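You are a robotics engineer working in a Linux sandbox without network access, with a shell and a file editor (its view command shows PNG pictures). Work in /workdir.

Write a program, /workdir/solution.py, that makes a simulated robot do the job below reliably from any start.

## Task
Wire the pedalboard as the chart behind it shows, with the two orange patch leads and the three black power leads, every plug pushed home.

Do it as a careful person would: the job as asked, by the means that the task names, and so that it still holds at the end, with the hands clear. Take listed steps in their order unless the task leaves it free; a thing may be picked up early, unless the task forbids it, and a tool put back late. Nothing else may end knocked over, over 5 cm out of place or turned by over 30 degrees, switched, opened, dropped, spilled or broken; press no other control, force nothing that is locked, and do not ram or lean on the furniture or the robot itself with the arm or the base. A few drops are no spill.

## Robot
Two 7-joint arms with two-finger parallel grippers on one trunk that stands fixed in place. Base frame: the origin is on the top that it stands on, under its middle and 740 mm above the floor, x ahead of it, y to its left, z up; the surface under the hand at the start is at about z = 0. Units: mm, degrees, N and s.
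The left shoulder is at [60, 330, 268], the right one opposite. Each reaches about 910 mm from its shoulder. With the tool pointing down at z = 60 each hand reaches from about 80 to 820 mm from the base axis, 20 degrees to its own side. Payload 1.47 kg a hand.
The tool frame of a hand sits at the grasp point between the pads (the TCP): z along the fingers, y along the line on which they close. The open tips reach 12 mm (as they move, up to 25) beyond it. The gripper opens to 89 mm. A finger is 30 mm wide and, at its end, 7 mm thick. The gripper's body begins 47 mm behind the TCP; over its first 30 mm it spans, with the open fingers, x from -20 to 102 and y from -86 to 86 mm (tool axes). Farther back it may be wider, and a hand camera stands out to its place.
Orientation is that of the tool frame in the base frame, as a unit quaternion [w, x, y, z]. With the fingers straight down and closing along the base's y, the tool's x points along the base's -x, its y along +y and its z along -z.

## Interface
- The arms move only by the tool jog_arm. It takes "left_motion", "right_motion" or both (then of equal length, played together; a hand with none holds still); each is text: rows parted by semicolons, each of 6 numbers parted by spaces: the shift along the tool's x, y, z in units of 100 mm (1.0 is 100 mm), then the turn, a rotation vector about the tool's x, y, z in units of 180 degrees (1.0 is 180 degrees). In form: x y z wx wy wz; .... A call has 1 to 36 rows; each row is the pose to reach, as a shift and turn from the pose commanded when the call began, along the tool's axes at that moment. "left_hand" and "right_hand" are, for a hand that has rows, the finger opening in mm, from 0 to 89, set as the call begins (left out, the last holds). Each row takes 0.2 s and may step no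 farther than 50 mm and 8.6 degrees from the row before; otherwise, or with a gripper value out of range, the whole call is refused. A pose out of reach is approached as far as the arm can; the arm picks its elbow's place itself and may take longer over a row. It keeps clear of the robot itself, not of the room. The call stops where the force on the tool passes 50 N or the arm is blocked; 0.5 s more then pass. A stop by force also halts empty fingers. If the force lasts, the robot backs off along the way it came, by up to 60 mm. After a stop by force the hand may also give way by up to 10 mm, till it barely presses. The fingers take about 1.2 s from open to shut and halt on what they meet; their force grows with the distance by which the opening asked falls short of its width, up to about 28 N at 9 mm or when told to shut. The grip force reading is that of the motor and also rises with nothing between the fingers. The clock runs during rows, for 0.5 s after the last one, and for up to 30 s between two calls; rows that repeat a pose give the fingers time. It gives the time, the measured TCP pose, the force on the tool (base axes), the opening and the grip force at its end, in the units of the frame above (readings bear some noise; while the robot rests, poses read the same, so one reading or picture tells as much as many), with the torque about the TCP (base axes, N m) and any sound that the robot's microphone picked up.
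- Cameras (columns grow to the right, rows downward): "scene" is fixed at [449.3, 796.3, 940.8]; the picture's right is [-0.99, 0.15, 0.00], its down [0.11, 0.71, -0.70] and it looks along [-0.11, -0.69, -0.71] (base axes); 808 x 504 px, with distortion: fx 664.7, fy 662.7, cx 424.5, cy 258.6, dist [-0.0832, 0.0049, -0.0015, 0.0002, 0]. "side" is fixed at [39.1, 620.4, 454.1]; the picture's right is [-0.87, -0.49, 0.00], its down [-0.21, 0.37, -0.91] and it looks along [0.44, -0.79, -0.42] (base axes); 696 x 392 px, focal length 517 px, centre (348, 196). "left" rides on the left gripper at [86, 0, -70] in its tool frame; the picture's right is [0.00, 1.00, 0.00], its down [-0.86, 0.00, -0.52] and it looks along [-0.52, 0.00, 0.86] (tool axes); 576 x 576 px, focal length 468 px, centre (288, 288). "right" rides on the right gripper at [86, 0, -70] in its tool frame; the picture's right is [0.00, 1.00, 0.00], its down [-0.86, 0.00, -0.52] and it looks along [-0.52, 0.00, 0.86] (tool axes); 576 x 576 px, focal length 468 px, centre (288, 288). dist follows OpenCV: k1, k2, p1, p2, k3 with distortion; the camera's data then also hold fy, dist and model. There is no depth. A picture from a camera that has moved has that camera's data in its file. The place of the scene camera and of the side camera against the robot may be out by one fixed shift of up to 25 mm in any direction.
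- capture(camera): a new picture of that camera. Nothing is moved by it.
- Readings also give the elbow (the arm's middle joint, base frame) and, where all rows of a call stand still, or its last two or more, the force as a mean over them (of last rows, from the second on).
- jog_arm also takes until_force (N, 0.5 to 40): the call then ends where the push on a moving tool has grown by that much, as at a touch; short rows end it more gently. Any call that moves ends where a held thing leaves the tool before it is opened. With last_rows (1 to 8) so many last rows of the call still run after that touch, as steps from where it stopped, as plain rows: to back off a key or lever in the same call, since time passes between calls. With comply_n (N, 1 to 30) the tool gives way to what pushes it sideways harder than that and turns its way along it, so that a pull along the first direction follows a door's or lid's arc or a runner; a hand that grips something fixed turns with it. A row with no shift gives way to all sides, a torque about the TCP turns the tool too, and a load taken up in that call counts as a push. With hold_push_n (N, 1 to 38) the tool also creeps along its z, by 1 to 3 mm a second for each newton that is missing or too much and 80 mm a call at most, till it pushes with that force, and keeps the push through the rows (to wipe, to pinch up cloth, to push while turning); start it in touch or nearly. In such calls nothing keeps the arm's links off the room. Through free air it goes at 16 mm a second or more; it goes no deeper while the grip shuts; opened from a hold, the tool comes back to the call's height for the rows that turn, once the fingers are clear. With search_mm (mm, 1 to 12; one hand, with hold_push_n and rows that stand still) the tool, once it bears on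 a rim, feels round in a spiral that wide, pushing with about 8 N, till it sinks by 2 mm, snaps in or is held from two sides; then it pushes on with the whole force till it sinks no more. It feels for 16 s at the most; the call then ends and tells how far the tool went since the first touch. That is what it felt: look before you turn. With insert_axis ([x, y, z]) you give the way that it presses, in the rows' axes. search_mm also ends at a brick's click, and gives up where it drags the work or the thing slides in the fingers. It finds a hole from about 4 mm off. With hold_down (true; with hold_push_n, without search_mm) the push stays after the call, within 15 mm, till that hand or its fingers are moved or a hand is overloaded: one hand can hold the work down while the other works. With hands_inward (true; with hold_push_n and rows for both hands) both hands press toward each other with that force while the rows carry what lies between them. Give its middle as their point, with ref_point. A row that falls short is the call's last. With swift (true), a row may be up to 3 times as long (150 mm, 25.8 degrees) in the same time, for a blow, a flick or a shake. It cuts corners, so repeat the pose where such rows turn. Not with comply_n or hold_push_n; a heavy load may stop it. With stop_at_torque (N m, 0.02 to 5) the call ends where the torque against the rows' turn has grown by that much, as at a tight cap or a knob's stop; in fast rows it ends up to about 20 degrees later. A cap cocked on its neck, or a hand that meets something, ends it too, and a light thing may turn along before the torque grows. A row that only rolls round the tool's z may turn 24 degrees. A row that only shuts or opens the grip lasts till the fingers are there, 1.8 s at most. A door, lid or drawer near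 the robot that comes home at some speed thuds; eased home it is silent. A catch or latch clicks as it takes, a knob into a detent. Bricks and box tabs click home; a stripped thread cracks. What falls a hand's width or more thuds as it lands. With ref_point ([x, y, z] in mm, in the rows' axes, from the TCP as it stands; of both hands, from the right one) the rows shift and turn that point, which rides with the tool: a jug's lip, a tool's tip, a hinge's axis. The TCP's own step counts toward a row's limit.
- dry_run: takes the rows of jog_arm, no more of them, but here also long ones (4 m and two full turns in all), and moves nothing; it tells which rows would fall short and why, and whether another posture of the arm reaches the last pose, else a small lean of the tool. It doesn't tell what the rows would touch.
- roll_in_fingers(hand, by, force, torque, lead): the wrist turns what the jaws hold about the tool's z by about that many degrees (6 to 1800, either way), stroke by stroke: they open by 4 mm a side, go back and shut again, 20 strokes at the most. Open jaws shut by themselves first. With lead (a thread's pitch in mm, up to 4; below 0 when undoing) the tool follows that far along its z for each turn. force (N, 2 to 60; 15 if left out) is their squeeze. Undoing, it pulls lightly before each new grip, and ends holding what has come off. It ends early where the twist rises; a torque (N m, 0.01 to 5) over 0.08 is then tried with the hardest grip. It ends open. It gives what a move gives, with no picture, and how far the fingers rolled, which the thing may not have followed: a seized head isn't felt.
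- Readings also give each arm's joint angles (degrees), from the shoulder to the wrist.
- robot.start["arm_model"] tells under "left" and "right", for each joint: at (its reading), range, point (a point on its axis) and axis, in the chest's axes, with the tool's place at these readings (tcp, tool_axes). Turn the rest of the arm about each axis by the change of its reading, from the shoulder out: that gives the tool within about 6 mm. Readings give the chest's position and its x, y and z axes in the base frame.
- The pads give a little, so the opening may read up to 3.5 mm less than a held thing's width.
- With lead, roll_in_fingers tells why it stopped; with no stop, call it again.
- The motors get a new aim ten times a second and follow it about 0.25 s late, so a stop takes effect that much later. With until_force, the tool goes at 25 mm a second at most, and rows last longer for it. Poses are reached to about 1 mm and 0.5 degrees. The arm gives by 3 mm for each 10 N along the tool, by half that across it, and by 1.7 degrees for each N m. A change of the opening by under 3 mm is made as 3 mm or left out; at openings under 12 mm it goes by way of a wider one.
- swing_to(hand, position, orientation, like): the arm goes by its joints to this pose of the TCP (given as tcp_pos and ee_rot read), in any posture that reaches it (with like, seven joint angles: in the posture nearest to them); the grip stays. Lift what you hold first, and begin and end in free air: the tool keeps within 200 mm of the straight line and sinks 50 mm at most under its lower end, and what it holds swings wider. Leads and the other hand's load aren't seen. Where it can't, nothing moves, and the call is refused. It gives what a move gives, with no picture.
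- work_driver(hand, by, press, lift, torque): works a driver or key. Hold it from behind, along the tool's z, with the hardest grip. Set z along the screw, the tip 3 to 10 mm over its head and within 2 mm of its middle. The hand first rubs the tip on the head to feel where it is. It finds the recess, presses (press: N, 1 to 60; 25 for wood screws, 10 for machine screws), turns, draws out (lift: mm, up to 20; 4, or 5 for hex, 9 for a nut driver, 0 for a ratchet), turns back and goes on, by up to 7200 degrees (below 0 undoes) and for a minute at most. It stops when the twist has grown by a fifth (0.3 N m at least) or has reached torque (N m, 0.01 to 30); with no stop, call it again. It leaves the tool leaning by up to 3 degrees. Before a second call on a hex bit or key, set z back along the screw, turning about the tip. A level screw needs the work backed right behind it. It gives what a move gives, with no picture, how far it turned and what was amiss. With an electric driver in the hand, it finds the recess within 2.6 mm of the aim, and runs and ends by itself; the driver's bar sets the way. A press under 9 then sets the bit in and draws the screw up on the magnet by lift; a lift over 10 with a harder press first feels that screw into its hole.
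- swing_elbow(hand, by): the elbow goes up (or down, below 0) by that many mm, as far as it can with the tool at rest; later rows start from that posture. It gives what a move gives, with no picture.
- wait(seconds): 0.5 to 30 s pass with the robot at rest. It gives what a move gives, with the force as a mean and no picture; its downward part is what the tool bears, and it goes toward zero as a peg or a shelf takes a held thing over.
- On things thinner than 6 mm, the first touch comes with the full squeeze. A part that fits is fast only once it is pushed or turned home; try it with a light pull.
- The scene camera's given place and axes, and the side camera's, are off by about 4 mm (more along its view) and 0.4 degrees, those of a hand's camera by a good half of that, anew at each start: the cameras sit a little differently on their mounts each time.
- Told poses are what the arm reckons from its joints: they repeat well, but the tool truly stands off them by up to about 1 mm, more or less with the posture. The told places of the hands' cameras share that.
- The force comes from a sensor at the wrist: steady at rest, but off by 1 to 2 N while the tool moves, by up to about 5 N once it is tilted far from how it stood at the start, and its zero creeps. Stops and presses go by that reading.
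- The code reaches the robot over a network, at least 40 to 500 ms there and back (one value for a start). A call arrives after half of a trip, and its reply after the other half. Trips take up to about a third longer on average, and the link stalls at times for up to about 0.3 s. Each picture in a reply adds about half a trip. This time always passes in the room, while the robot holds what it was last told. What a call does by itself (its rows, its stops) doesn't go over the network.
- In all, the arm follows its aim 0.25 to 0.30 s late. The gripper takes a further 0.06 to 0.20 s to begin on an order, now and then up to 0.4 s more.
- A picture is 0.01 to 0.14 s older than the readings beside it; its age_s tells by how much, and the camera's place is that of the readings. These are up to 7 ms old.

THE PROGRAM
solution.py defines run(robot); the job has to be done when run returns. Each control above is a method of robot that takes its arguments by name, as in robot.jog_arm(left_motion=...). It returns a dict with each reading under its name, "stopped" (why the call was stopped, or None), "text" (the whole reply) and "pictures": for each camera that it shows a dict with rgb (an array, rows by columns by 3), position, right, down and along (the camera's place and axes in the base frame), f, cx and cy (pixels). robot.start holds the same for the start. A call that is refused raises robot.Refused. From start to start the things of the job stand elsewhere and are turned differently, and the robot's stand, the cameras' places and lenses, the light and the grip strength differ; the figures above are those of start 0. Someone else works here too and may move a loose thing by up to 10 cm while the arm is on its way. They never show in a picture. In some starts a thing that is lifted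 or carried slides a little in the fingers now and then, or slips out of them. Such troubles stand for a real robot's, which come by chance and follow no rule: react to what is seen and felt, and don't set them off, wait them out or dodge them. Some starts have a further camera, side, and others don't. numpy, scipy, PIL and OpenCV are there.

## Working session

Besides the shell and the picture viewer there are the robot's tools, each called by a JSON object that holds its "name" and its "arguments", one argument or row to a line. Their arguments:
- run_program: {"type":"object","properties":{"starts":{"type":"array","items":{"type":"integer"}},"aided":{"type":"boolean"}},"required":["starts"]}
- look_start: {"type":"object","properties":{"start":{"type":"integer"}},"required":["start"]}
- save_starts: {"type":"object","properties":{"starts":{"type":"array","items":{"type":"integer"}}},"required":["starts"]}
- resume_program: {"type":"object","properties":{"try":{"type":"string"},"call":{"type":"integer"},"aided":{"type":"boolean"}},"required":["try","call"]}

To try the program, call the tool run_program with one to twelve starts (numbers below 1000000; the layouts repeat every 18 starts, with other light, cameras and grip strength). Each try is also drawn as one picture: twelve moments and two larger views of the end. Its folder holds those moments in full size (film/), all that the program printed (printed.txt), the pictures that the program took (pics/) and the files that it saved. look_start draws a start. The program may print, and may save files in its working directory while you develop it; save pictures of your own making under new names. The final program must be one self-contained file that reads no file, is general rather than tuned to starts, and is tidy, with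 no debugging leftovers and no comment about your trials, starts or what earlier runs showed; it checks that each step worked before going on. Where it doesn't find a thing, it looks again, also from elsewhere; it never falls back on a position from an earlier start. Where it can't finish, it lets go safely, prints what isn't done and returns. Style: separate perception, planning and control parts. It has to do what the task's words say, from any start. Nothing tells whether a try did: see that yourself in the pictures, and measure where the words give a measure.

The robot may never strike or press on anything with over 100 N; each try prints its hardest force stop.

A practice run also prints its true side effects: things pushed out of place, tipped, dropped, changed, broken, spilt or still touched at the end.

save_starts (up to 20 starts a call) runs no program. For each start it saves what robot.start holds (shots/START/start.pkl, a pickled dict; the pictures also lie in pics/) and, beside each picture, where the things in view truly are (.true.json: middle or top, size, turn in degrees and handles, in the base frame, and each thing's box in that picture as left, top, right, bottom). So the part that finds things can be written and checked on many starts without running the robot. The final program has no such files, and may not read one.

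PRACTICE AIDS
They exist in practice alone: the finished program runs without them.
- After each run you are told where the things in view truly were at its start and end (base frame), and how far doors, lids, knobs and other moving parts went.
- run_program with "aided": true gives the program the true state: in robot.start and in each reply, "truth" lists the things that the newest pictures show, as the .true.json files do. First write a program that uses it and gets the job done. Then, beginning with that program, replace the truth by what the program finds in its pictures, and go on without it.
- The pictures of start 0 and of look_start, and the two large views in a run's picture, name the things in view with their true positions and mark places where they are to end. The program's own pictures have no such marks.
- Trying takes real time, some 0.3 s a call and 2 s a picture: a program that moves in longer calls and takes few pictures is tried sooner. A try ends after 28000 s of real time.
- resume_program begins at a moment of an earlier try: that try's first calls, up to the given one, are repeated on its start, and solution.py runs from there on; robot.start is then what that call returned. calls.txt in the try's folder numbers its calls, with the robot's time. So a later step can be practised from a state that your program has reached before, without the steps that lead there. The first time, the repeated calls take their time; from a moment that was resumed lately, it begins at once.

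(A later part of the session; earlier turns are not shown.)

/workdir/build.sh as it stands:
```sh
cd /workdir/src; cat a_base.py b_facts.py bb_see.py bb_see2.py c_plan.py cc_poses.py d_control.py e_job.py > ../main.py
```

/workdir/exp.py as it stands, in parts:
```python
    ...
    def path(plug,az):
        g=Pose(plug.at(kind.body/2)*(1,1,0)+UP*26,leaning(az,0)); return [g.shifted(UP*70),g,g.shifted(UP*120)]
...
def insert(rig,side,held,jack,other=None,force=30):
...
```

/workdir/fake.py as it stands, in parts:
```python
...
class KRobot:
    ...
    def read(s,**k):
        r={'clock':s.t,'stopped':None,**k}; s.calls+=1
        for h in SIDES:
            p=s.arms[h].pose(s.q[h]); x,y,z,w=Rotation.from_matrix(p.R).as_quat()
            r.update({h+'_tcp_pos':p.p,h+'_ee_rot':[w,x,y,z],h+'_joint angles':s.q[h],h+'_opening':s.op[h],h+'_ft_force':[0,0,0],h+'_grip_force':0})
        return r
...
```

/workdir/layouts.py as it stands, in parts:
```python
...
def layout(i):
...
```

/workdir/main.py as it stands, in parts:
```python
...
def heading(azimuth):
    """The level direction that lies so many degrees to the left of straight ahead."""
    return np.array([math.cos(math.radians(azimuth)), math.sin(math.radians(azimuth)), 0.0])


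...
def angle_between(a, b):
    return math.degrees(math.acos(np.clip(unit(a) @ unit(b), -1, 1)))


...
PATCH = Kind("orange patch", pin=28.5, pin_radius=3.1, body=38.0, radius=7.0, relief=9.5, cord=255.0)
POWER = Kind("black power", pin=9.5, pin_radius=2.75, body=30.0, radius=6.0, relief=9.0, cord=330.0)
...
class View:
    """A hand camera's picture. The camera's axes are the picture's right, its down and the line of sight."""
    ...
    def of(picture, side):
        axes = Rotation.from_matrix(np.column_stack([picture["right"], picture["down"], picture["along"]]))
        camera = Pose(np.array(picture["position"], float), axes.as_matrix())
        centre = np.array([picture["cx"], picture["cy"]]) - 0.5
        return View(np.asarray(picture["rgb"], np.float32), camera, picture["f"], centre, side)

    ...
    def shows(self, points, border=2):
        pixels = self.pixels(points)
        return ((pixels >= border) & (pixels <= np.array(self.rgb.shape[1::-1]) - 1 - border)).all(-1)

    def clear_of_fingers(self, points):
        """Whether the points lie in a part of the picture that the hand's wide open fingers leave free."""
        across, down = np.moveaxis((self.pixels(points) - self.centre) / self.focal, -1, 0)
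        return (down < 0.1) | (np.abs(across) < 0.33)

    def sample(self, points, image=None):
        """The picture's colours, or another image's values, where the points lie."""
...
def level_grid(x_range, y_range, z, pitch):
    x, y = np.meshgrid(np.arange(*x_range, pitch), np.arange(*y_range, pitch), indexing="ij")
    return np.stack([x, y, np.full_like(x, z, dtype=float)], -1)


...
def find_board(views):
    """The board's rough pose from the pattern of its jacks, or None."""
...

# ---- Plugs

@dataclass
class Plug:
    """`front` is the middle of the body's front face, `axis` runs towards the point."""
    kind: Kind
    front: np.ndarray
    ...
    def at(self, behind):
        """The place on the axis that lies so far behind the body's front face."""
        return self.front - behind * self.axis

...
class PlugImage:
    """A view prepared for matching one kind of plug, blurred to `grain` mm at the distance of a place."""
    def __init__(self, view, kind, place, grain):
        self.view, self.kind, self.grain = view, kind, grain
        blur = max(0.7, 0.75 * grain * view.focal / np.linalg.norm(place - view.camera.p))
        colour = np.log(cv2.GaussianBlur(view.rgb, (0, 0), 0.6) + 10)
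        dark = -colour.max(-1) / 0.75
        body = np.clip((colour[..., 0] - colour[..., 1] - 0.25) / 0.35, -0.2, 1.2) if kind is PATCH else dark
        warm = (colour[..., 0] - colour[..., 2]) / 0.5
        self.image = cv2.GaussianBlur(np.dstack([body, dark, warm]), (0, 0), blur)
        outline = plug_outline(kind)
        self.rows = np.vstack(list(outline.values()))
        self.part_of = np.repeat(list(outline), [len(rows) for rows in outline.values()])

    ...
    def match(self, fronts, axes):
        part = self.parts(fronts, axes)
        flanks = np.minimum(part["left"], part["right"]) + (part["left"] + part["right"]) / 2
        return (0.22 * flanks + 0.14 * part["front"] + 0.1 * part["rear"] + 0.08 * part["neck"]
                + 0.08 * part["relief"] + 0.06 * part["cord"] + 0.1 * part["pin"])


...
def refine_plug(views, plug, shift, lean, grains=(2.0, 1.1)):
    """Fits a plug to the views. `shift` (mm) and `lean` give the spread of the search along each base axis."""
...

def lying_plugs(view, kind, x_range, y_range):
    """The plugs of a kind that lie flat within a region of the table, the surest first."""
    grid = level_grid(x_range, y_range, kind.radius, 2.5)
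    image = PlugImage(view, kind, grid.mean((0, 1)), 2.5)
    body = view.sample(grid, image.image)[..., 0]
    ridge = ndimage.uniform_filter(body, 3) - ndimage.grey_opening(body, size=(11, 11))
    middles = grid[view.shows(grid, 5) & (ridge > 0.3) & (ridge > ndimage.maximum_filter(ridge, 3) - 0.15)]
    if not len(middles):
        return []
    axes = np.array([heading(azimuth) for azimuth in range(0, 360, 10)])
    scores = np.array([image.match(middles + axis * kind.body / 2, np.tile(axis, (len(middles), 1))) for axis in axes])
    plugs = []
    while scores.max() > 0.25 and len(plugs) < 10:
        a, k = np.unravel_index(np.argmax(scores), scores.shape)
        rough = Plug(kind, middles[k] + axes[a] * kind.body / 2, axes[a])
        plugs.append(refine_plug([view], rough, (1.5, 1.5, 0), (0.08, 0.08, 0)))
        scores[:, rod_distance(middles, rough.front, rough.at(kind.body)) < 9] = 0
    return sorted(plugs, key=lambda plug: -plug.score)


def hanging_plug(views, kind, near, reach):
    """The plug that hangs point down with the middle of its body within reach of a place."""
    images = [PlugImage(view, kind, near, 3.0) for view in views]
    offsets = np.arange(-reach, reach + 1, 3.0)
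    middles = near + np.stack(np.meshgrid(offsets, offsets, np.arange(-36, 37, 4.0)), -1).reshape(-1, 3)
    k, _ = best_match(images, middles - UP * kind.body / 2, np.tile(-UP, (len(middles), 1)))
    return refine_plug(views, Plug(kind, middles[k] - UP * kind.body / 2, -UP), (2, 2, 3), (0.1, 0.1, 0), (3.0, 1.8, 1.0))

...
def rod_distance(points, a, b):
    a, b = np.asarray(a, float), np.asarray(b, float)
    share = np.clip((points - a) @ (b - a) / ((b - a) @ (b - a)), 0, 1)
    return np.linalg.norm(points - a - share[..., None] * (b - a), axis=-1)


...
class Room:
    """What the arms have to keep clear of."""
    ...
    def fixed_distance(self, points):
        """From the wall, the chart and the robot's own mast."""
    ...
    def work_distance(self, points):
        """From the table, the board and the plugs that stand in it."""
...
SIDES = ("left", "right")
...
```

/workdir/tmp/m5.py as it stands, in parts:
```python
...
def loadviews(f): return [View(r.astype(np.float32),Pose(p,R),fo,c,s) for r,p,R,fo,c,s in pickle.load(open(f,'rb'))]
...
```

```bash
cd /workdir && cat fake.py exp.py layouts.py tmp/m5.py; cat solution.py | head -80
```

```text
"""Kinematic stand-in: checks that the planner finds every move of the job in a layout."""
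import sys,io,contextlib; sys.path.insert(0,'/workdir')
from layouts import *
import main
class KRobot:
    class Refused(Exception): pass
    def __init__(s,start):
        s.start=start; s.arms={h:Arm(start,h) for h in SIDES}; s.q={h:np.array(start[h+'_joint angles'],float) for h in SIDES}
        s.op={h:88.8 for h in SIDES}; s.t=0; s.calls=0; s.pics=0; s.width=12; s.swings=0
    def read(s,**k):
        r={'clock':s.t,'stopped':None,**k}; s.calls+=1
        for h in SIDES:
            p=s.arms[h].pose(s.q[h]); x,y,z,w=Rotation.from_matrix(p.R).as_quat()
            r.update({h+'_tcp_pos':p.p,h+'_ee_rot':[w,x,y,z],h+'_joint angles':s.q[h],h+'_opening':s.op[h],h+'_ft_force':[0,0,0],h+'_grip_force':0})
        return r
    def capture(s,camera): s.pics+=1; return {'pictures':s.start['pictures']}
    def wait(s,seconds): s.t+=seconds; return s.read()
    def swing_to(s,hand,position,orientation,like): s.q[hand]=np.array(like); s.t+=1.8; s.swings+=1; return s.read()
    def jog_arm(s,**k):
        stop=None; n=1
        for h in SIDES:
            if h+'_hand' in k: s.op[h]=k[h+'_hand'] or s.width
            if h+'_motion' in k:
                rows=[np.array(r.split(),float) for r in k[h+'_motion'].split(';')]; p=s.arms[h].pose(s.q[h]); n=len(rows)
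                if 'insert_axis' in k: rows=[np.r_[np.array(k['insert_axis'])*((PATCH if s.width>13 else POWER).pin+4)/100,0,0,0]]
                P=[p]+[Pose(p.out(r[:3]*100),p.R@Rotation.from_rotvec(r[3:]*np.pi).as_matrix()) for r in rows]
                tr,good=s.arms[h].follow(s.q[h][None],P); s.q[h]=tr[-1,0]
                if not good[0]: stop='fell short'
        s.t+=0.2*n+0.6
        return s.read(stopped=stop,**({'heard':'snap'} if 'insert_axis' in k else {}))
def play(i,seed=0,place=None,fail=None):
    st,b,w,P=layout(i); R=KRobot(st); job=Job(R); rng=np.random.default_rng(seed)
    leads=[]
    while P:
        a=P.pop(0); k=min((k for k in range(len(P)) if P[k].kind is a.kind),key=lambda k:abs(np.linalg.norm(P[k].front-a.front)-36)+angle_between(P[k].axis,a.axis)); leads.append((a,P.pop(k)))
    main.find_board=lambda v:b; main.calibrate=lambda v,bb:(b,job.rig.mounts,{'left':3,'right':3}); main.find_wall=lambda v,bb:w
    main.moved=lambda *a:False; main.LYING_SCORE=main.HANGING_SCORE=0.4
    if place is not None: main.hand_over_place=lambda b:np.array(place,float)
    def lying(view,kind,room):
        R.width=2*kind.radius; side=job.last_side; cam=job.rig.pose(side).out(CAMERA_IN_TOOL)
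        return [p for l in leads for p in l if p.kind is kind and np.abs(p.front-cam)[:2].max()<230]
    main.lying_plugs=lying
    def look(side): job.last_side=side; R.pics+=1; return View.of(st['pictures'][side],side)
    job.look=look
    main.refine_plug=lambda v,p,*a:Plug(p.kind,p.front,p.axis,1)
    main.hanging_plug=lambda v,kind,near,reach:Plug(kind,near+rng.normal(0,12,3)-UP*kind.body/2,unit(-UP+rng.normal(0,0.2,3)*(1,1,0)),1)
    pp=job.pick_plug
    def pick_plug(side,plug,ways):
        pp(side,plug,ways); leads[:]=[l for l in leads if not any(p is plug for p in l)]
        if ways[0][0]>plug.kind.body: print('by cord')
    job.pick_plug=pick_plug
    out=io.StringIO(); t=time.time()
    try:
        with contextlib.redirect_stdout(out): job.run()
        res='ok'
    except Trouble as e: res='FAILED'
    bad=[l for l in out.getvalue().split('\n') if l and not any(w in l for w in (' has a ','is plugged','board is at'))]
    print(i,res,len(job.room.standing),f't {R.t:.0f} calls {R.calls} swings {R.swings} pics {R.pics} cpu {time.time()-t:.0f}',bad[:3],flush=True)
if __name__=='__main__':
    for i in sys.argv[1].split(','): play(int(i),place=eval(sys.argv[2]) if len(sys.argv)>2 else None)
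import sys,pickle,time; sys.path.insert(0,'/workdir')
from main import *
np.set_printoptions(precision=1,suppress=True,linewidth=200)
def dump(name,V): pickle.dump([(v.rgb.astype(np.uint8),v.camera.p,v.camera.R,v.focal,v.centre,v.side) for v in V],open(name+'.pkl','wb'))
def truth(r,word='plug'):
    t=r.get('truth'); t=t['things'] if isinstance(t,dict) else t
    return [(x['name'][:6],np.array(x['centre']),x.get('yaw'),x.get('tilt')) for x in (t or []) if word in x['name']]
def note(rig,*a): print(f"[{rig.readings['clock']:.0f}]",*a)
def snap(rig,c): return rig.robot.capture(camera=c)
S={'right':1,'left':-1}
def known2(robot):
    rig=Rig(robot); rig.room.board=board_frame(397.7,-80.6,64.2,0.15); rig.room.wall_y=-487
    rig.mounts={'left':np.array([0.45,2.47,-4.65,0.13,-0.05,0.07]),'right':np.array([2.12,1.76,-2.56,-0.02,0.09,-0.1])}
    return rig
GRASP=np.array([-8,0,14.]); LEAN=30
def below(kind): return 26 if kind is POWER else 33
def pick(rig,side,plug):
    kind=plug.kind; az=azimuth_of(-plug.axis)
    def path(plug,az):
        g=Pose(plug.at(kind.body/2)*(1,1,0)+UP*26,leaning(az,0)); return [g.shifted(UP*70),g,g.shifted(UP*120)]
    rig.grip(side,30)
    k=rig.travel(side,[path(plug,az),path(plug,az+180)],fine=True); note(rig,'way round',k)
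    v=rig.look(side); plug=refine_plug([v],plug,(3,3,0),(.08,.08,0),(3,2,1)); note(rig,'close',plug.front,azimuth_of(plug.axis),plug.score,rig.posture(side)); dump(f'close{int(rig.readings["clock"])}',[v])
    P=path(plug,azimuth_of(-plug.axis)+180*k)
    rig.glide(side,P[1].shifted(UP*14)); print(rig.jog({side:P[1]},until_force=5),rig.pose(side).p)
    note(rig,'grip',rig.grip(side,0)); dump(f'held{int(rig.readings["clock"])}',[rig.look(side)])
    return plug.seen_from(rig.pose(side))
def take(rig,side,kind,near):
    phi=90*S[side]; V=[]
    rig.grip(side,60)
    rig.room.hanging=(near-UP*60,near+UP*300)
    for d in (-28,28,0):
        rig.travel(side,[[Pose.placing(GRASP,near-(110 if d else 95)*heading(phi+d)+UP*35,leaning(phi+d,25))]],wrist=1)
        V.append(rig.look(side))
    V.append(rig.look(OTHER[side])); dump(f'hang{int(rig.readings["clock"])}',V)
    plug=hanging_plug(V[:3],kind,near,45); note(rig,'hanging',plug.at(kind.length/2-kind.pin),plug.axis*57.3,plug.score,'expected',near)
    print([t for t in truth(snap(rig,'scene')) if t[1][2]>60])
    R=turn_onto(-UP,plug.axis)@leaning(phi,LEAN); g=Pose.placing(GRASP,plug.at(below(kind)),R)
    rig.room.hanging=None
    rig.glide(side,g.shifted(-50*heading(phi))); rig.glide(side,g,step=10); rig.settle(side,g)
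    V=[rig.look(side)]
    note(rig,'grip',rig.grip(side,0)); V.append(rig.look(side)); dump(f'took{int(rig.readings["clock"])}',V)
    p=plug.seen_from(rig.pose(side)); p.front[1]=0; p.axis[1]=0
    return p
def hang_point(held,pose):
    p=held.carried_by(pose); kind=p.kind; e=-p.axis; bend=math.radians(angle_between(e,-UP)); lam=30
    return p.at(kind.body+kind.relief)+unit(e*(1,1,0))*2*lam*math.sin(bend/2)-UP*(kind.cord+kind.relief+kind.body/2-2*lam*(1-math.cos(bend/2)))
def holding(held,R,H):
    return Pose(H-hang_point(held,Pose(np.zeros(3),R)),R)
def both_upright(rig,X,held,H):
    Y=OTHER[X]; kind=held.kind; s=S[X]
    rig.glide(X,rig.pose(X).shifted(UP*(kind.cord+150)))
    opts=[holding(held,leaning(az,lean),H) for az,lean in (((s*90,30),) if held.axis[0]>0 else ((s*90,40),(s*120,40)))]
    k=rig.travel(X,[[o] for o in opts],wrist=1,keep=lambda p,R:(p[:,2]>kind.cord+140)&(R[:,2,2]<-0.7))
    py=take(rig,Y,kind,H); snap(rig,'scene')
    hy=holding(py,leaning(-s*90,15),H); print('hold',hy.p)
    far=np.array([0,s*1.,0])
    x0=rig.pose(X); mid=(x0.p[2]+rig.pose(Y).p[2])/2
    rig.glide_both({Y:[Pose(H*(1,1,0)+far*70+UP*(mid+20),leaning(-s*90,30)),hy],
                    X:[Pose(H*(1,1,0)-far*40+UP*(mid+50),x0.R),Pose(H*(1,1,0)-far*50+UP*(hy.p[2]-110),x0.R)]})
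    snap(rig,'scene'); note(rig,'swapped',rig.force('left'),rig.force('right'))
    rig.grip(X,60); snap(rig,'scene')
    rig.glide(X,rig.pose(X).shifted(-far*70+UP*10)); snap(rig,'scene')
    px=take(rig,X,kind,H); snap(rig,'scene')
    P={X:px,Y:py}
    goal={h:[upright(P[h],h,H+np.array([0,-S[h]*60,20]))] for h in SIDES}
    rig.glide_both(goal); snap(rig,'scene'); dump(f'both{int(rig.readings["clock"])}',[rig.look(h) for h in SIDES])
    return P
def upright(held,side,front,yaw=0):
    R=leaning(90*S[side]+yaw,LEAN); R=turn_onto(R@held.axis,-UP)@R
    return Pose.placing(held.front,front,R)
def insert(rig,side,held,jack,other=None,force=30):
    b=rig.room.board; J=b.out(JACKS[jack]); kind=held.kind
    g=upright(held,side,J+UP*(kind.pin+5)); rig.glide(side,g,step=15); rig.settle(side,g)
    dump(f'over{int(rig.readings["clock"])}',[rig.look(h) for h in SIDES]); snap(rig,'scene')
    r=rig.robot.jog_arm(**{side+'_motion':'; '.join(['0 0 0 0 0 0']*3)},hold_push_n=force,search_mm=6,insert_axis=held.axis.tolist()); rig.readings=r
    print([l for l in r['text'].split('\n') if not l.startswith(('left_','right_','chest'))],[k for k in r if not k.startswith(('left_','right_','chest'))]); note(rig,jack,'front off',held.carried_by(rig.pose(side)).front-J,rig.force(side),rig.opening(side))
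    print([t for t in truth(snap(rig,'scene')) if t[1][2]>60],J)
    dump(f'in{int(rig.readings["clock"])}',[rig.look(h) for h in SIDES])
    rig.grip(side,2*kind.radius+6); note(rig,'open',rig.force(side))
    rig.room.standing[jack]=kind
    print(rig.jog({side:rig.pose(side).shifted(UP*60-25*heading(90*S[side]))},until_force=6)); snap(rig,'scene')
def plug_in(rig,P,jacks,first):
    b=rig.room.board; kind=P[first].kind; second=OTHER[first]
    J={h:b.out(JACKS[jacks[h]]) for h in SIDES}; mid=(J['left']+J['right'])/2
    over={h:J[h].copy() for h in SIDES}
    over[second][1]=max(abs(J[first][1]-J[second][1]),100)*-S[second]+J[first][1]
    rig.glide_both({h:[upright(P[h],h,over[h]*(1,1,0)+UP*270),upright(P[h],h,over[h]+UP*(kind.pin+(40 if h==first else 90)))] for h in SIDES})
    insert(rig,first,P[first],jacks[first])
    rig.glide(first,rig.pose(first).shifted(UP*110-70*heading(90*S[first])))
    rig.glide(second,upright(P[second],second,J[second]+UP*(kind.pin+50)))
    insert(rig,second,P[second],jacks[second])
    rig.glide(second,rig.pose(second).shifted(UP*110-70*heading(90*S[second]))); snap(rig,'scene')
def park(rig,side):
    rig.travel(side,[[Pose(np.array([280,-S[side]*300,340.]),leaning(S[side]*az,10))] for az in (90,120)],wrist=1)
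FLIP=np.diag([-1.,-1,1])
def hang_truth(rig,label):
    r=snap(rig,'scene'); r2=snap(rig,'scene'); note(rig,label,[(t[1],t[2],t[3]) for t in truth(r)+truth(r2) if 60<t[1][2]<345])
def take2(rig,side,kind,near,wait=12):
    phi=90*S[side]; V=[]
    rig.grip(side,60)
    rig.room.hanging=(near-UP*60,near+UP*300)
    for d in (-28,28,0):
        rig.travel(side,[[Pose.placing(GRASP,near-(115 if d else 100)*heading(phi+d)+UP*50,leaning(phi+d,25))]],wrist=1)
        if not V: rig.wait(wait)
        V.append(rig.look(side))
    V.append(rig.look(OTHER[side])); dump(f'hang{int(rig.readings["clock"])}',V)
    plug=hanging_plug(V[:3],kind,near,45); note(rig,'hanging',plug.at(kind.length/2-kind.pin),plug.axis*57.3,plug.score,'expected',near)
    hang_truth(rig,'truth')
    R=turn_onto(-UP,plug.axis)@leaning(phi,LEAN); g=Pose.placing(GRASP,plug.at(below(kind)),R)
    rig.room.hanging=None
    rig.glide(side,g.shifted(-50*heading(phi))); rig.glide(side,g,step=10); rig.settle(side,g)
    V=[rig.look(side)]
    note(rig,'grip',rig.grip(side,0)); V.append(rig.look(side)); dump(f'took{int(rig.readings["clock"])}',V)
    p=plug.seen_from(rig.pose(side)); p.front[1]=0; p.axis[1]=0
    return p
def first_half(rig,X,held,H):
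    Y=OTHER[X]; kind=held.kind; s=S[X]
    F=FLIP if held.axis[0]<0 else np.eye(3)
    rig.glide(X,rig.pose(X).shifted(UP*(kind.cord+130)))
    rig.travel(X,[[holding(held,leaning(s*90,lean)@F,H)] for lean in (15,30)],keep=lambda p,R:(p[:,2]>kind.cord+120)&(R[:,2,2]<-0.7))
    return take2(rig,Y,kind,H)
def swap(rig,X,held,py,H,lean):
    Y=OTHER[X]; kind=held.kind; s=S[X]
    F=FLIP if held.axis[0]<0 else np.eye(3)
    hy=holding(py,leaning(-s*90,10),H); far=np.array([0,s*1.,0])
    x0=rig.pose(X); mid=(x0.p[2]+rig.pose(Y).p[2])/2
    xe=Pose.placing(held.at(kind.body/2),H-far*25+UP*25,leaning(s*90,lean)@F)
    rig.glide_both({Y:[Pose(H*(1,1,0)+far*70+UP*(mid),leaning(-s*90,30)),hy],
                    X:[Pose(H*(1,1,0)-far*100+UP*(mid),leaning(s*90,30)@F),xe]})
    snap(rig,'scene'); note(rig,'swapped',rig.force('left'),rig.force('right'),rig.posture(X),hy.p)
import sys,time,pickle,json,glob; sys.path.insert(0,'/workdir')
from main import *
np.set_printoptions(precision=0,suppress=True,linewidth=200)
BOARDS={0:(399.4,-130),5:(283,-185),6:(300,-70),9:(346,-225),11:(376,-165),17:(345,-130)}
def layout(i):
    s=pickle.load(open(f'/workdir/shots/{i}/start.pkl','rb')); P={}
    for f in sorted(glob.glob(f'/workdir/shots/{i}/pics/*.true.json')):
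        for t in json.load(open(f))['things']:
            if 'plug' in t['name']:
                k=PATCH if 'orange' in t['name'] else POWER; ax=heading(t['yaw']-90)
                P[tuple(t['centre'])]=Plug(k,np.array(t['centre'])+ax*(k.length/2-k.pin),ax)
    x,y=BOARDS.get(i,(398,-80))
    return s,board_frame(x,y,64.3,0),y-408,list(P.values())
class Fake:
    class Refused(Exception): pass
    def __init__(s,start): s.start=start
import sys,time,pickle; sys.path.insert(0,'/workdir')
from main import *
np.set_printoptions(precision=2,suppress=True,linewidth=200)
def loadviews(f): return [View(r.astype(np.float32),Pose(p,R),fo,c,s) for r,p,R,fo,c,s in pickle.load(open(f,'rb'))]
if __name__=='__main__':
  for run in ('005_start0','005_start2'):
    V=loadviews(f'runs/{run}/views.pkl')
    b=find_board(V[:2]); G=JACK_POINTS.copy(); G[9:]=[(68,-45,9),(68,0,9),(68,45,9)]
    mounts={s:np.zeros(6) for s in SIDES}
    x=np.r_[b.p,0,np.zeros(12),68,45,9,30,108,0]
    def geom(x):
        sx,sp,sz,p,P,sy=x[16:22]
        return np.array([(0,i*P+j*p,0) for i in(-1,0,1) for j in(-1,0,1)]+[(sx,sy+j*sp,sz) for j in(-1,0,1)])
    for reach in (7,2):
        S=[]; b=board_frame(*x[:4]); mounts={'left':x[4:10],'right':x[10:16]}; G=geom(x)
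        for v in V:
            f=v.corrected(mounts[v.side]); C=[(k,jack_centre(f,b.out(l),reach)) for k,l in enumerate(G)]
            C=[(k,f.pixels(c)) for k,c in C if c is not None]
            if len(C)>=4: S.append((v,*map(np.array,zip(*C))))
        def res(x):
            b=board_frame(*x[:4]); mounts={'left':x[4:10],'right':x[10:16]}; G=geom(x)
            r=[x[4:16]/np.tile([2.5,2.5,2.5,.3,.3,.3],2),(x[22:].reshape(-1,6)/[.4,.4,.4,.08,.08,.08]).ravel()]
            for (v,k,u),e in zip(S,x[22:].reshape(-1,6)):
                r.append((v.corrected(mounts[v.side]+e).pixels(b.out(G[k]))-u).ravel()/.15)
            return np.concatenate(r)
        r=least_squares(res,np.r_[x[:22],np.zeros(6*len(S))],loss='soft_l1'); x=r.x
    print(run,'board',x[:4],'L',x[4:10],'R',x[10:16],'geom',x[16:22]); print([len(s[1]) for s in S]); print(x[22:].reshape(-1,6)); print(np.std(r.fun[12+6*len(S):])*.15)
    print('sd',np.sqrt(np.diag(np.linalg.inv(r.jac.T@r.jac)))[:22])
import sys; sys.path.insert(0,'/workdir')
from exp import *
def resumed(robot):
    s=pickle.load(open('/workdir/shots/2/start.pkl','rb'))
    class F: start=s
    rig=known2(F); rig.robot=robot; rig.readings=robot.start; return rig
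def run(robot):
    rig=resumed(robot); rig.wait(0.5); H=np.array([270,0,230.])
    P={h:Plug(POWER,np.array([4.9,0,36.4]),np.array([.5,0,.866])) for h in SIDES}
    rig.glide_both({h:[upright(P[h],h,H+np.array([0,-S[h]*60,40]))] for h in SIDES}); snap(rig,'scene')
    dump('both0',[rig.look(h) for h in SIDES])
    rig.glide_both({h:[upright(P[h],h,H+np.array([S[h]*35,-S[h]*22,40]))] for h in SIDES}); snap(rig,'scene')
    dump('both1',[rig.look(h) for h in SIDES])
    rig.glide_both({h:[upright(P[h],h,H+np.array([0,-S[h]*60,40]))] for h in SIDES})
    plug_in(rig,P,{'right':'supply 12V','left':'FUZZ 12V'},'right')
```

```bash
cd /workdir && ls runs runs/007_start2 runs/010_start2 runs/011_start2 && python3 - <<'E'
import sys; sys.path.insert(0,'/workdir/tmp')
from m5 import *
from PIL import Image
V=loadviews('runs/007_start2/table.pkl')+loadviews('runs/010_start2/table.pkl')
print(len(V),[ (v.side,v.camera.p) for v in V])
ims=[v.rgb.astype(np.uint8) for v in V]
while len(ims)%3: ims.append(ims[0]*0)
Image.fromarray(np.vstack([np.hstack(ims[k:k+3]) for k in range(0,len(ims),3)])).save('tmp/a.png')
E
```

```text
runs:
002_start0
003_start0
004_start2
005_start0
005_start2
006_start2
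007_start2
008_start2
009_start2
010_start2
011_start2
012_start2

runs/007_start2:
calls.txt
close26.pkl
film
film.png
hang47.pkl
hang69.pkl
held31.pkl
pics
printed.txt
solution.py
table.pkl
took55.pkl
took77.pkl

runs/010_start2:
calls.txt
film
film.png
pics
printed.txt
solution.py
table.pkl

runs/011_start2:
calls.txt
close12.pkl
film
film.png
hang47.pkl
hang83.pkl
held16.pkl
pics
printed.txt
solution.py
took55.pkl
took93.pkl
6 [('right', array([ 271.51, -349.56,  343.19])), ('right', array([ 297.57, -379.58,  342.99])), ('right', array([ 328.49, -352.92,  342.8 ])), ('left', array([219.81, 170.84, 343.  ])), ('left', array([249.24, 198.6 , 343.01])), ('left', array([276.87, 169.54, 343.6 ]))]
```

View /workdir/tmp/a.png

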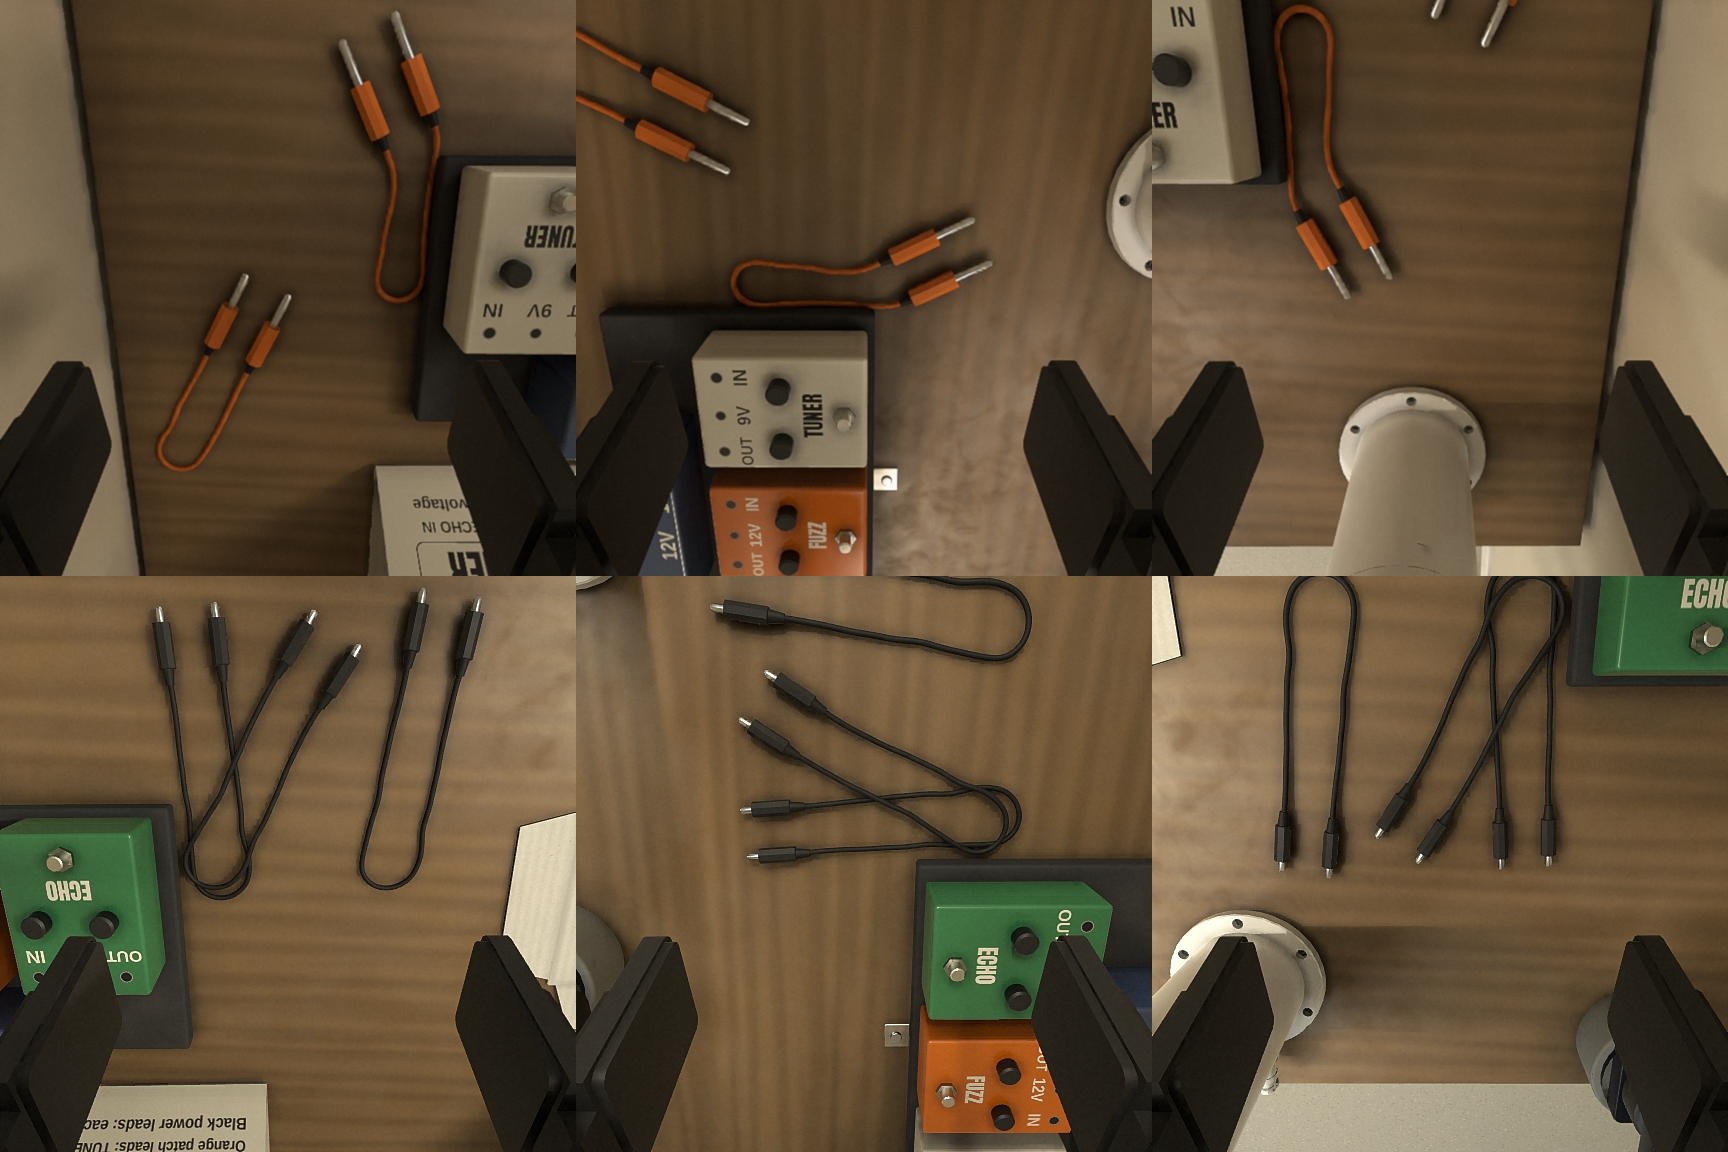

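View /workdir/start0/pics/000_scene.png

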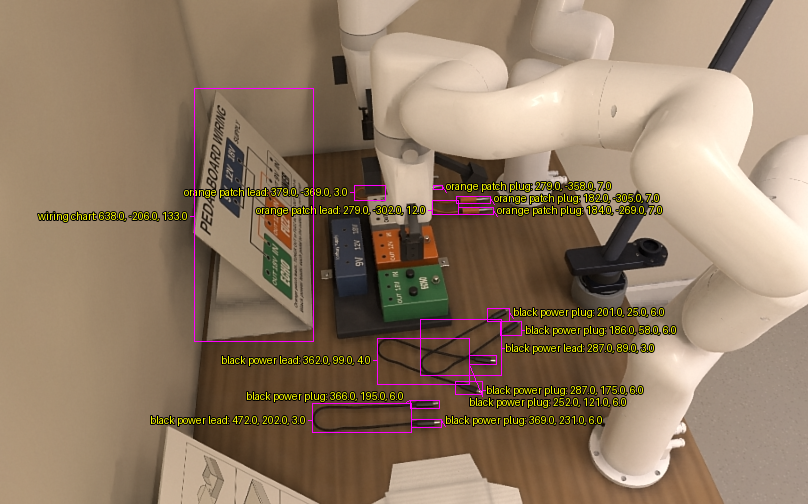

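```bash
cd /workdir && cat tmp/v1.py; ls runs/008_start2; cat shots/3/pics/*left*.true.json | head -60; ls shots/3/pics
```

```text
import sys; sys.path.insert(0,'/workdir'); sys.path.insert(0,'/workdir/tmp')
from m5 import *
def strip(v,plug,w=16,s=8,a0=-75,a1=35):
    sight=unit(plug.front-v.camera.p); ac=unit(np.cross(plug.axis,sight))
    A,B=np.meshgrid(np.arange(a0,a1,1/s),np.arange(-w,w,1/s))
    im=v.sample(plug.front+A[...,None]*plug.axis+B[...,None]*ac)
    im=np.clip(255*(im/255)**0.6,0,255).astype(np.uint8)[:,:,::-1].copy()
    for a in range(a0,a1,5):
        x=int((a-a0)*s); cv2.line(im,(x,0),(x,14 if a%10==0 else 7),(0,255,0),1)
    k=plug.kind
    for a,r in ((0,k.radius),(-k.body,k.radius),(k.pin,1),(-k.body-k.relief,3)):
        for sg in(-1,1): cv2.circle(im,(int((a-a0)*s),int((w+sg*r)*s)),2,(255,255,0),-1)
    return im
if __name__=='__main__':
    ims=[]
    for f,k,p,az in (('008_start2/close14',PATCH,(401.1,-393.7,7),154.3),('011_start2/close12',POWER,(191.7,213.1,6),146.8)):
        v=loadviews(f'runs/{f}.pkl')[0]; ims.append(strip(v,Plug(k,np.array(p),heading(az))))
    V=loadviews('runs/011_start2/hang84.pkl' if False else sorted(__import__('glob').glob('runs/011_start2/hang*.pkl'))[-1]); T=loadviews(sorted(__import__('glob').glob('runs/011_start2/took*.pkl'))[-1])
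    p=hanging_plug(V[:3],POWER,np.array([270,0,230.]),45); ims+=[strip(v,p) for v in V[:3]+T]
    cv2.imwrite('tmp/a.png',np.vstack(ims))
both64.pkl
calls.txt
close13.pkl
film
film.png
hang33.pkl
hang56.pkl
held17.pkl
in92.pkl
over72.pkl
pics
printed.txt
solution.py
took40.pkl
took62.pkl
{"time_s": 0.0, "things": [{"name": "orange patch lead", "centre": [252.0, -238.0, 3.0], "corners": [[194.0, -221.0, 7.0], [285.0, -283.0, 2.0], [300.0, -263.0, 2.0], [204.0, -187.0, 7.0]], "top_z": 7.0}, {"name": "orange patch plug", "centre": [169.0, -177.0, 7.0], "size": [14.0, 14.0, 76.0], "yaw": -106.0, "tilt": 90, "foot_top_z": [-3.0, 16.0]}, {"name": "orange patch plug", "centre": [160.0, -212.0, 7.0], "size": [14.0, 14.0, 76.0], "yaw": -106.0, "tilt": 90, "foot_top_z": [-3.0, 16.0]}, {"name": "orange patch lead", "centre": [438.0, -382.0, 3.0], "corners": [[372.0, -383.0, 7.0], [382.0, -418.0, 7.0], [492.0, -381.0, 2.0], [487.0, -357.0, 2.0]], "top_z": 7.0}, {"name": "orange patch plug", "centre": [337.0, -394.0, 7.0], "size": [14.0, 14.0, 76.0], "yaw": -73.0, "tilt": 90, "foot_top_z": [-3.0, 16.0]}, {"name": "orange patch plug", "centre": [348.0, -428.0, 7.0], "size": [14.0, 14.0, 76.0], "yaw": -73.0, "tilt": 90, "foot_top_z": [-3.0, 16.0]}, {"name": "black power lead", "centre": [354.0, 117.0, 3.0], "corners": [[271.0, 135.0, 6.0], [271.0, 99.0, 6.0], [425.0, 100.0, 2.0], [424.0, 132.0, 2.0]], "top_z": 6.0, "box": [157, 0, 232, 153]}, {"name": "black power plug", "centre": [249.0, 136.0, 6.0], "size": [12.0, 12.0, 48.0], "yaw": -90.0, "tilt": 90, "foot_top_z": [-2.0, 14.0]}, {"name": "black power plug", "centre": [249.0, 100.0, 6.0], "size": [12.0, 12.0, 48.0], "yaw": -90.0, "tilt": 90, "foot_top_z": [-2.0, 13.0]}, {"name": "black power lead", "centre": [525.0, 227.0, 3.0], "corners":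 [[440.0, 230.0, 6.0], [446.0, 195.0, 6.0], [598.0, 224.0, 2.0], [591.0, 255.0, 2.0]], "top_z": 6.0, "box": [302, 166, 373, 333]}, {"name": "black power plug", "centre": [419.0, 226.0, 6.0], "size": [12.0, 12.0, 48.0], "yaw": -80.0, "tilt": 90, "foot_top_z": [-2.0, 14.0], "box": [337, 101, 356, 167]}, {"name": "black power plug", "centre": [425.0, 191.0, 6.0], "size": [12.0, 12.0, 48.0], "yaw": -80.0, "tilt": 90, "foot_top_z": [-2.0, 13.0], "box": [289, 111, 309, 175]}, {"name": "black power lead", "centre": [295.0, 200.0, 3.0], "corners": [[219.0, 238.0, 6.0], [340.0, 142.0, 2.0], [359.0, 168.0, 2.0], [241.0, 266.0, 6.0]], "top_z": 6.0, "box": [226, 0, 311, 48]}, {"name": "black power plug", "centre": [224.0, 280.0, 6.0], "size": [12.0, 12.0, 48.0], "yaw": -129.0, "tilt": 90, "foot_top_z": [-2.0, 14.0]}, {"name": "black power plug", "centre": [202.0, 252.0, 6.0], "size": [12.0, 12.0, 48.0], "yaw": -129.0, "tilt": 90, "foot_top_z": [-2.0, 13.0]}, {"name": "white shipping box lid flap", "centre": [370.0, 367.0, 2.0], "handles": [[370.0, 352.0, 2.0]], "moves": "turns", "axis": [-1.0, 0.0, 0.0], "pivot": [370.0, 389.0, 2.0], "now": 0.0, "shut_open": [90.0, 0.0], "box": [499, 0, 576, 165]}]}000_left.json
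000_left.png
000_left.true.json
000_right.json
000_right.png
000_right.true.json
000_scene.json
000_scene.png
000_scene.true.json
000_side.json
000_side.png
000_side.true.json
```

```bash
cd /workdir && sed -i 's/close14/close13/' tmp/v1.py && python3 tmp/v1.py && echo ok
```

```text
ok
```

View /workdir/tmp/a.png

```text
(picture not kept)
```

```bash
cd /workdir && python3 - <<'E'
import re
s=open('src/bb_see2.py').read()
s=s.replace('''        body = np.clip((colour[..., 0] - colour[..., 1] - 0.25) / 0.35, -0.2, 1.2) if kind is PATCH else dark
        warm = (colour[..., 0] - colour[..., 2]) / 0.5
''','''        warm = (colour[..., 0] - colour[..., 2]) / 0.5
        orange = np.clip((colour[..., 0] - colour[..., 1] - 0.25) / 0.35, -0.2, 1.2)
        body = orange if kind is PATCH else 0.8 * dark - 0.6 * np.clip(warm, 0, 1.5)
''')
a=s.index('def lying_plugs'); b=s.index('def hanging_plug')
s=s[:a]+'''def has_plug_colours(view, plug):
    """Whether a plug's body is of its kind's colour and its pin is of metal."""
    kind = plug.kind
    body = np.log(view.sample(np.array([plug.at(share * kind.body) for share in (0.25, 0.4, 0.55, 0.7)])) + 10)
    pin = np.log(view.sample(np.array([plug.at(-share * kind.pin) for share in (0.4, 0.55, 0.7, 0.85)])) + 10)
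    red, green, blue = np.median(body, 0)
    if kind is PATCH:
        return red - green > 0.42 and np.median(pin[:, 0] - pin[:, 1]) < red - green - 0.2
    return red - blue < 0.4 and np.sort(pin[:, 1])[-2] > green + 0.35


def lying_plugs(view, kind, room):
    """The plugs of a kind that lie flat on the open table, the surest first."""
    x, y, _ = view.camera.p
    grid = level_grid((x - 330, x + 330), (y - 330, y + 330), kind.radius, 2.5)
    sight = (view.camera.p - grid) / (view.camera.p[2] - kind.radius)
    free = view.shows(grid, 10) & view.clear_of_fingers(grid) & (room.fixed_distance(grid) > 0)
    for height in (2, 25, 55):
        free &= room.work_distance(grid + height * sight) > 3
    if not free.any():
        return []
    image = PlugImage(view, kind, grid[free].mean(0), 2.5)
    body = view.sample(grid, image.image)[..., 0]
    ridge = ndimage.uniform_filter(body, 3) - ndimage.grey_opening(body, size=(11, 11))
    middles = grid[free & (ridge > 0.3) & (ridge > ndimage.maximum_filter(ridge, 3) - 0.15)]
    if not len(middles):
        return []
    axes = np.array([heading(azimuth) for azimuth in range(0, 360, 10)])
    scores = np.array([image.match(middles + axis * kind.body / 2, np.tile(axis, (len(middles), 1))) for axis in axes])
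    plugs = []
    for _ in range(14):
        a, k = np.unravel_index(np.argmax(scores), scores.shape)
        if scores[a, k] < 0.7 * LYING_SCORE:
            break
        plug = refine_plug([view], Plug(kind, middles[k] + axes[a] * kind.body / 2, axes[a]), (1.5, 1.5, 0), (0.08, 0.08, 0))
        scores[np.ix_(axes @ axes[a] > 0, np.linalg.norm(middles - middles[k], axis=1) < 12)] = 0
        if plug.score > LYING_SCORE and has_plug_colours(view, plug):
            plugs.append(plug)
            scores[:, rod_distance(middles, plug.front, plug.at(kind.body)) < 9] = 0
    return sorted(plugs, key=lambda plug: -plug.score)


'''+s[b:]
s=s.replace('''# ---- Plugs
''','''# ---- Plugs

LYING_SCORE = 0.3
HANGING_SCORE = 0.45

''')
open('src/bb_see2.py','w').write(s)
E
sh build.sh; cat > tmp/t1.py <<'E'
import sys; sys.path.insert(0,'/workdir'); sys.path.insert(0,'/workdir/tmp')
from layouts import *
from m5 import loadviews
import main
def test(name,v,room,P):
    for kind in (PATCH,POWER):
        t=time.time(); F=lying_plugs(v,kind,room); T=[p for p in P if p.kind is kind]
        vis=[p for p in T if v.shows(np.array([p.point,p.at(kind.body+10)]),10).all() and v.clear_of_fingers(np.array([p.point,p.at(kind.body)])).all()]
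        good=[];bad=[]
        for f in F:
            m=[p for p in T if np.linalg.norm(p.front-f.front)<14 and angle_between(p.axis,f.axis)<15]
            (good if m else bad).append(f); vis=[p for p in vis if not any(p is q for q in m)]
        if F or vis: print(name,kind.name[:5],'good',[round(f.score,2) for f in good],'BAD' if bad else '',[(round(f.score,2),f.front[:2].round()) for f in bad] or '','MISSED' if vis else '',[p.front[:2] for p in vis] or '',f'{time.time()-t:.1f}s')
for i in range(18):
    s,b,w,P=layout(i); V=[View.of(s['pictures'][h],h) for h in SIDES]; bb=find_board(V) or b
    for v in V: test(f'{i}{v.side[0]}',v,Room(w,bb),P)
s,b,w,P=layout(2)
for v in loadviews('runs/007_start2/table.pkl')+loadviews('runs/010_start2/table.pkl'): test('t',v,Room(w,b),P)
E
python3 tmp/t1.py
```

```text
0l black good [0.55, 0.53] BAD [(0.43, array([361., 122.])), (0.33, array([341., 140.]))]   1.4s
1l black good [0.53] BAD [(0.42, array([384., 199.])), (0.34, array([303., 340.])), (0.33, array([298., 182.]))] MISSED [array([301.69, 180.43])] 1.3s
1r orang good [0.58, 0.53] BAD [(0.31, array([ 383., -329.]))]   1.3s
2r orang good [0.55, 0.51, 0.31]     1.2s
3l black good [0.56, 0.55]     1.2s
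3r orang good [0.58, 0.55]     1.3s
4l black good [0.63, 0.34] BAD [(0.37, array([378., 227.]))]   1.0s
5r orang good [0.54, 0.49]     0.9s
7l black good [] BAD [(0.44, array([365., 333.])), (0.35, array([383., 339.]))]   0.9s
8l black good [] BAD [(0.33, array([358., 151.]))]   0.9s
10l black good [0.37] BAD [(0.34, array([395., 301.]))]   1.0s
10r orang good [0.51, 0.51]     1.0s
11r black good [] BAD [(0.41, array([ 289., -341.]))]   1.0s
12l black good [0.64, 0.62]     1.0s
12r orang good [0.56, 0.35]     0.9s
13l black good [] BAD [(0.33, array([291., 284.])), (0.32, array([297., 105.])), (0.31, array([441., 348.]))]   0.9s
13r orang good [0.66, 0.64]     0.9s
14r orang good [0.53, 0.5]     0.9s
15l black good [0.54, 0.53, 0.52, 0.5]     1.0s
16l black good [0.52, 0.51]     0.9s
17l black good [0.53, 0.52]     1.0s
17r orang good [0.6]     0.9s
t orang good [0.63, 0.61, 0.57, 0.56]     0.9s
t orang good [0.63, 0.62, 0.6, 0.57]     0.9s
t orang good [0.58, 0.55]     0.9s
t black good [0.59, 0.58, 0.56, 0.55, 0.49] BAD [(0.38, array([314., 141.])), (0.32, array([214., 281.]))] MISSED [array([165.39, 291.05])] 1.0s
t black good [0.57, 0.56, 0.55, 0.55, 0.46] BAD [(0.38, array([315., 140.])), (0.33, array([242., 134.]))]   1.0s
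t black good [0.57, 0.56, 0.54, 0.52, 0.41, 0.39] BAD [(0.38, array([314., 139.]))]   1.0s
```

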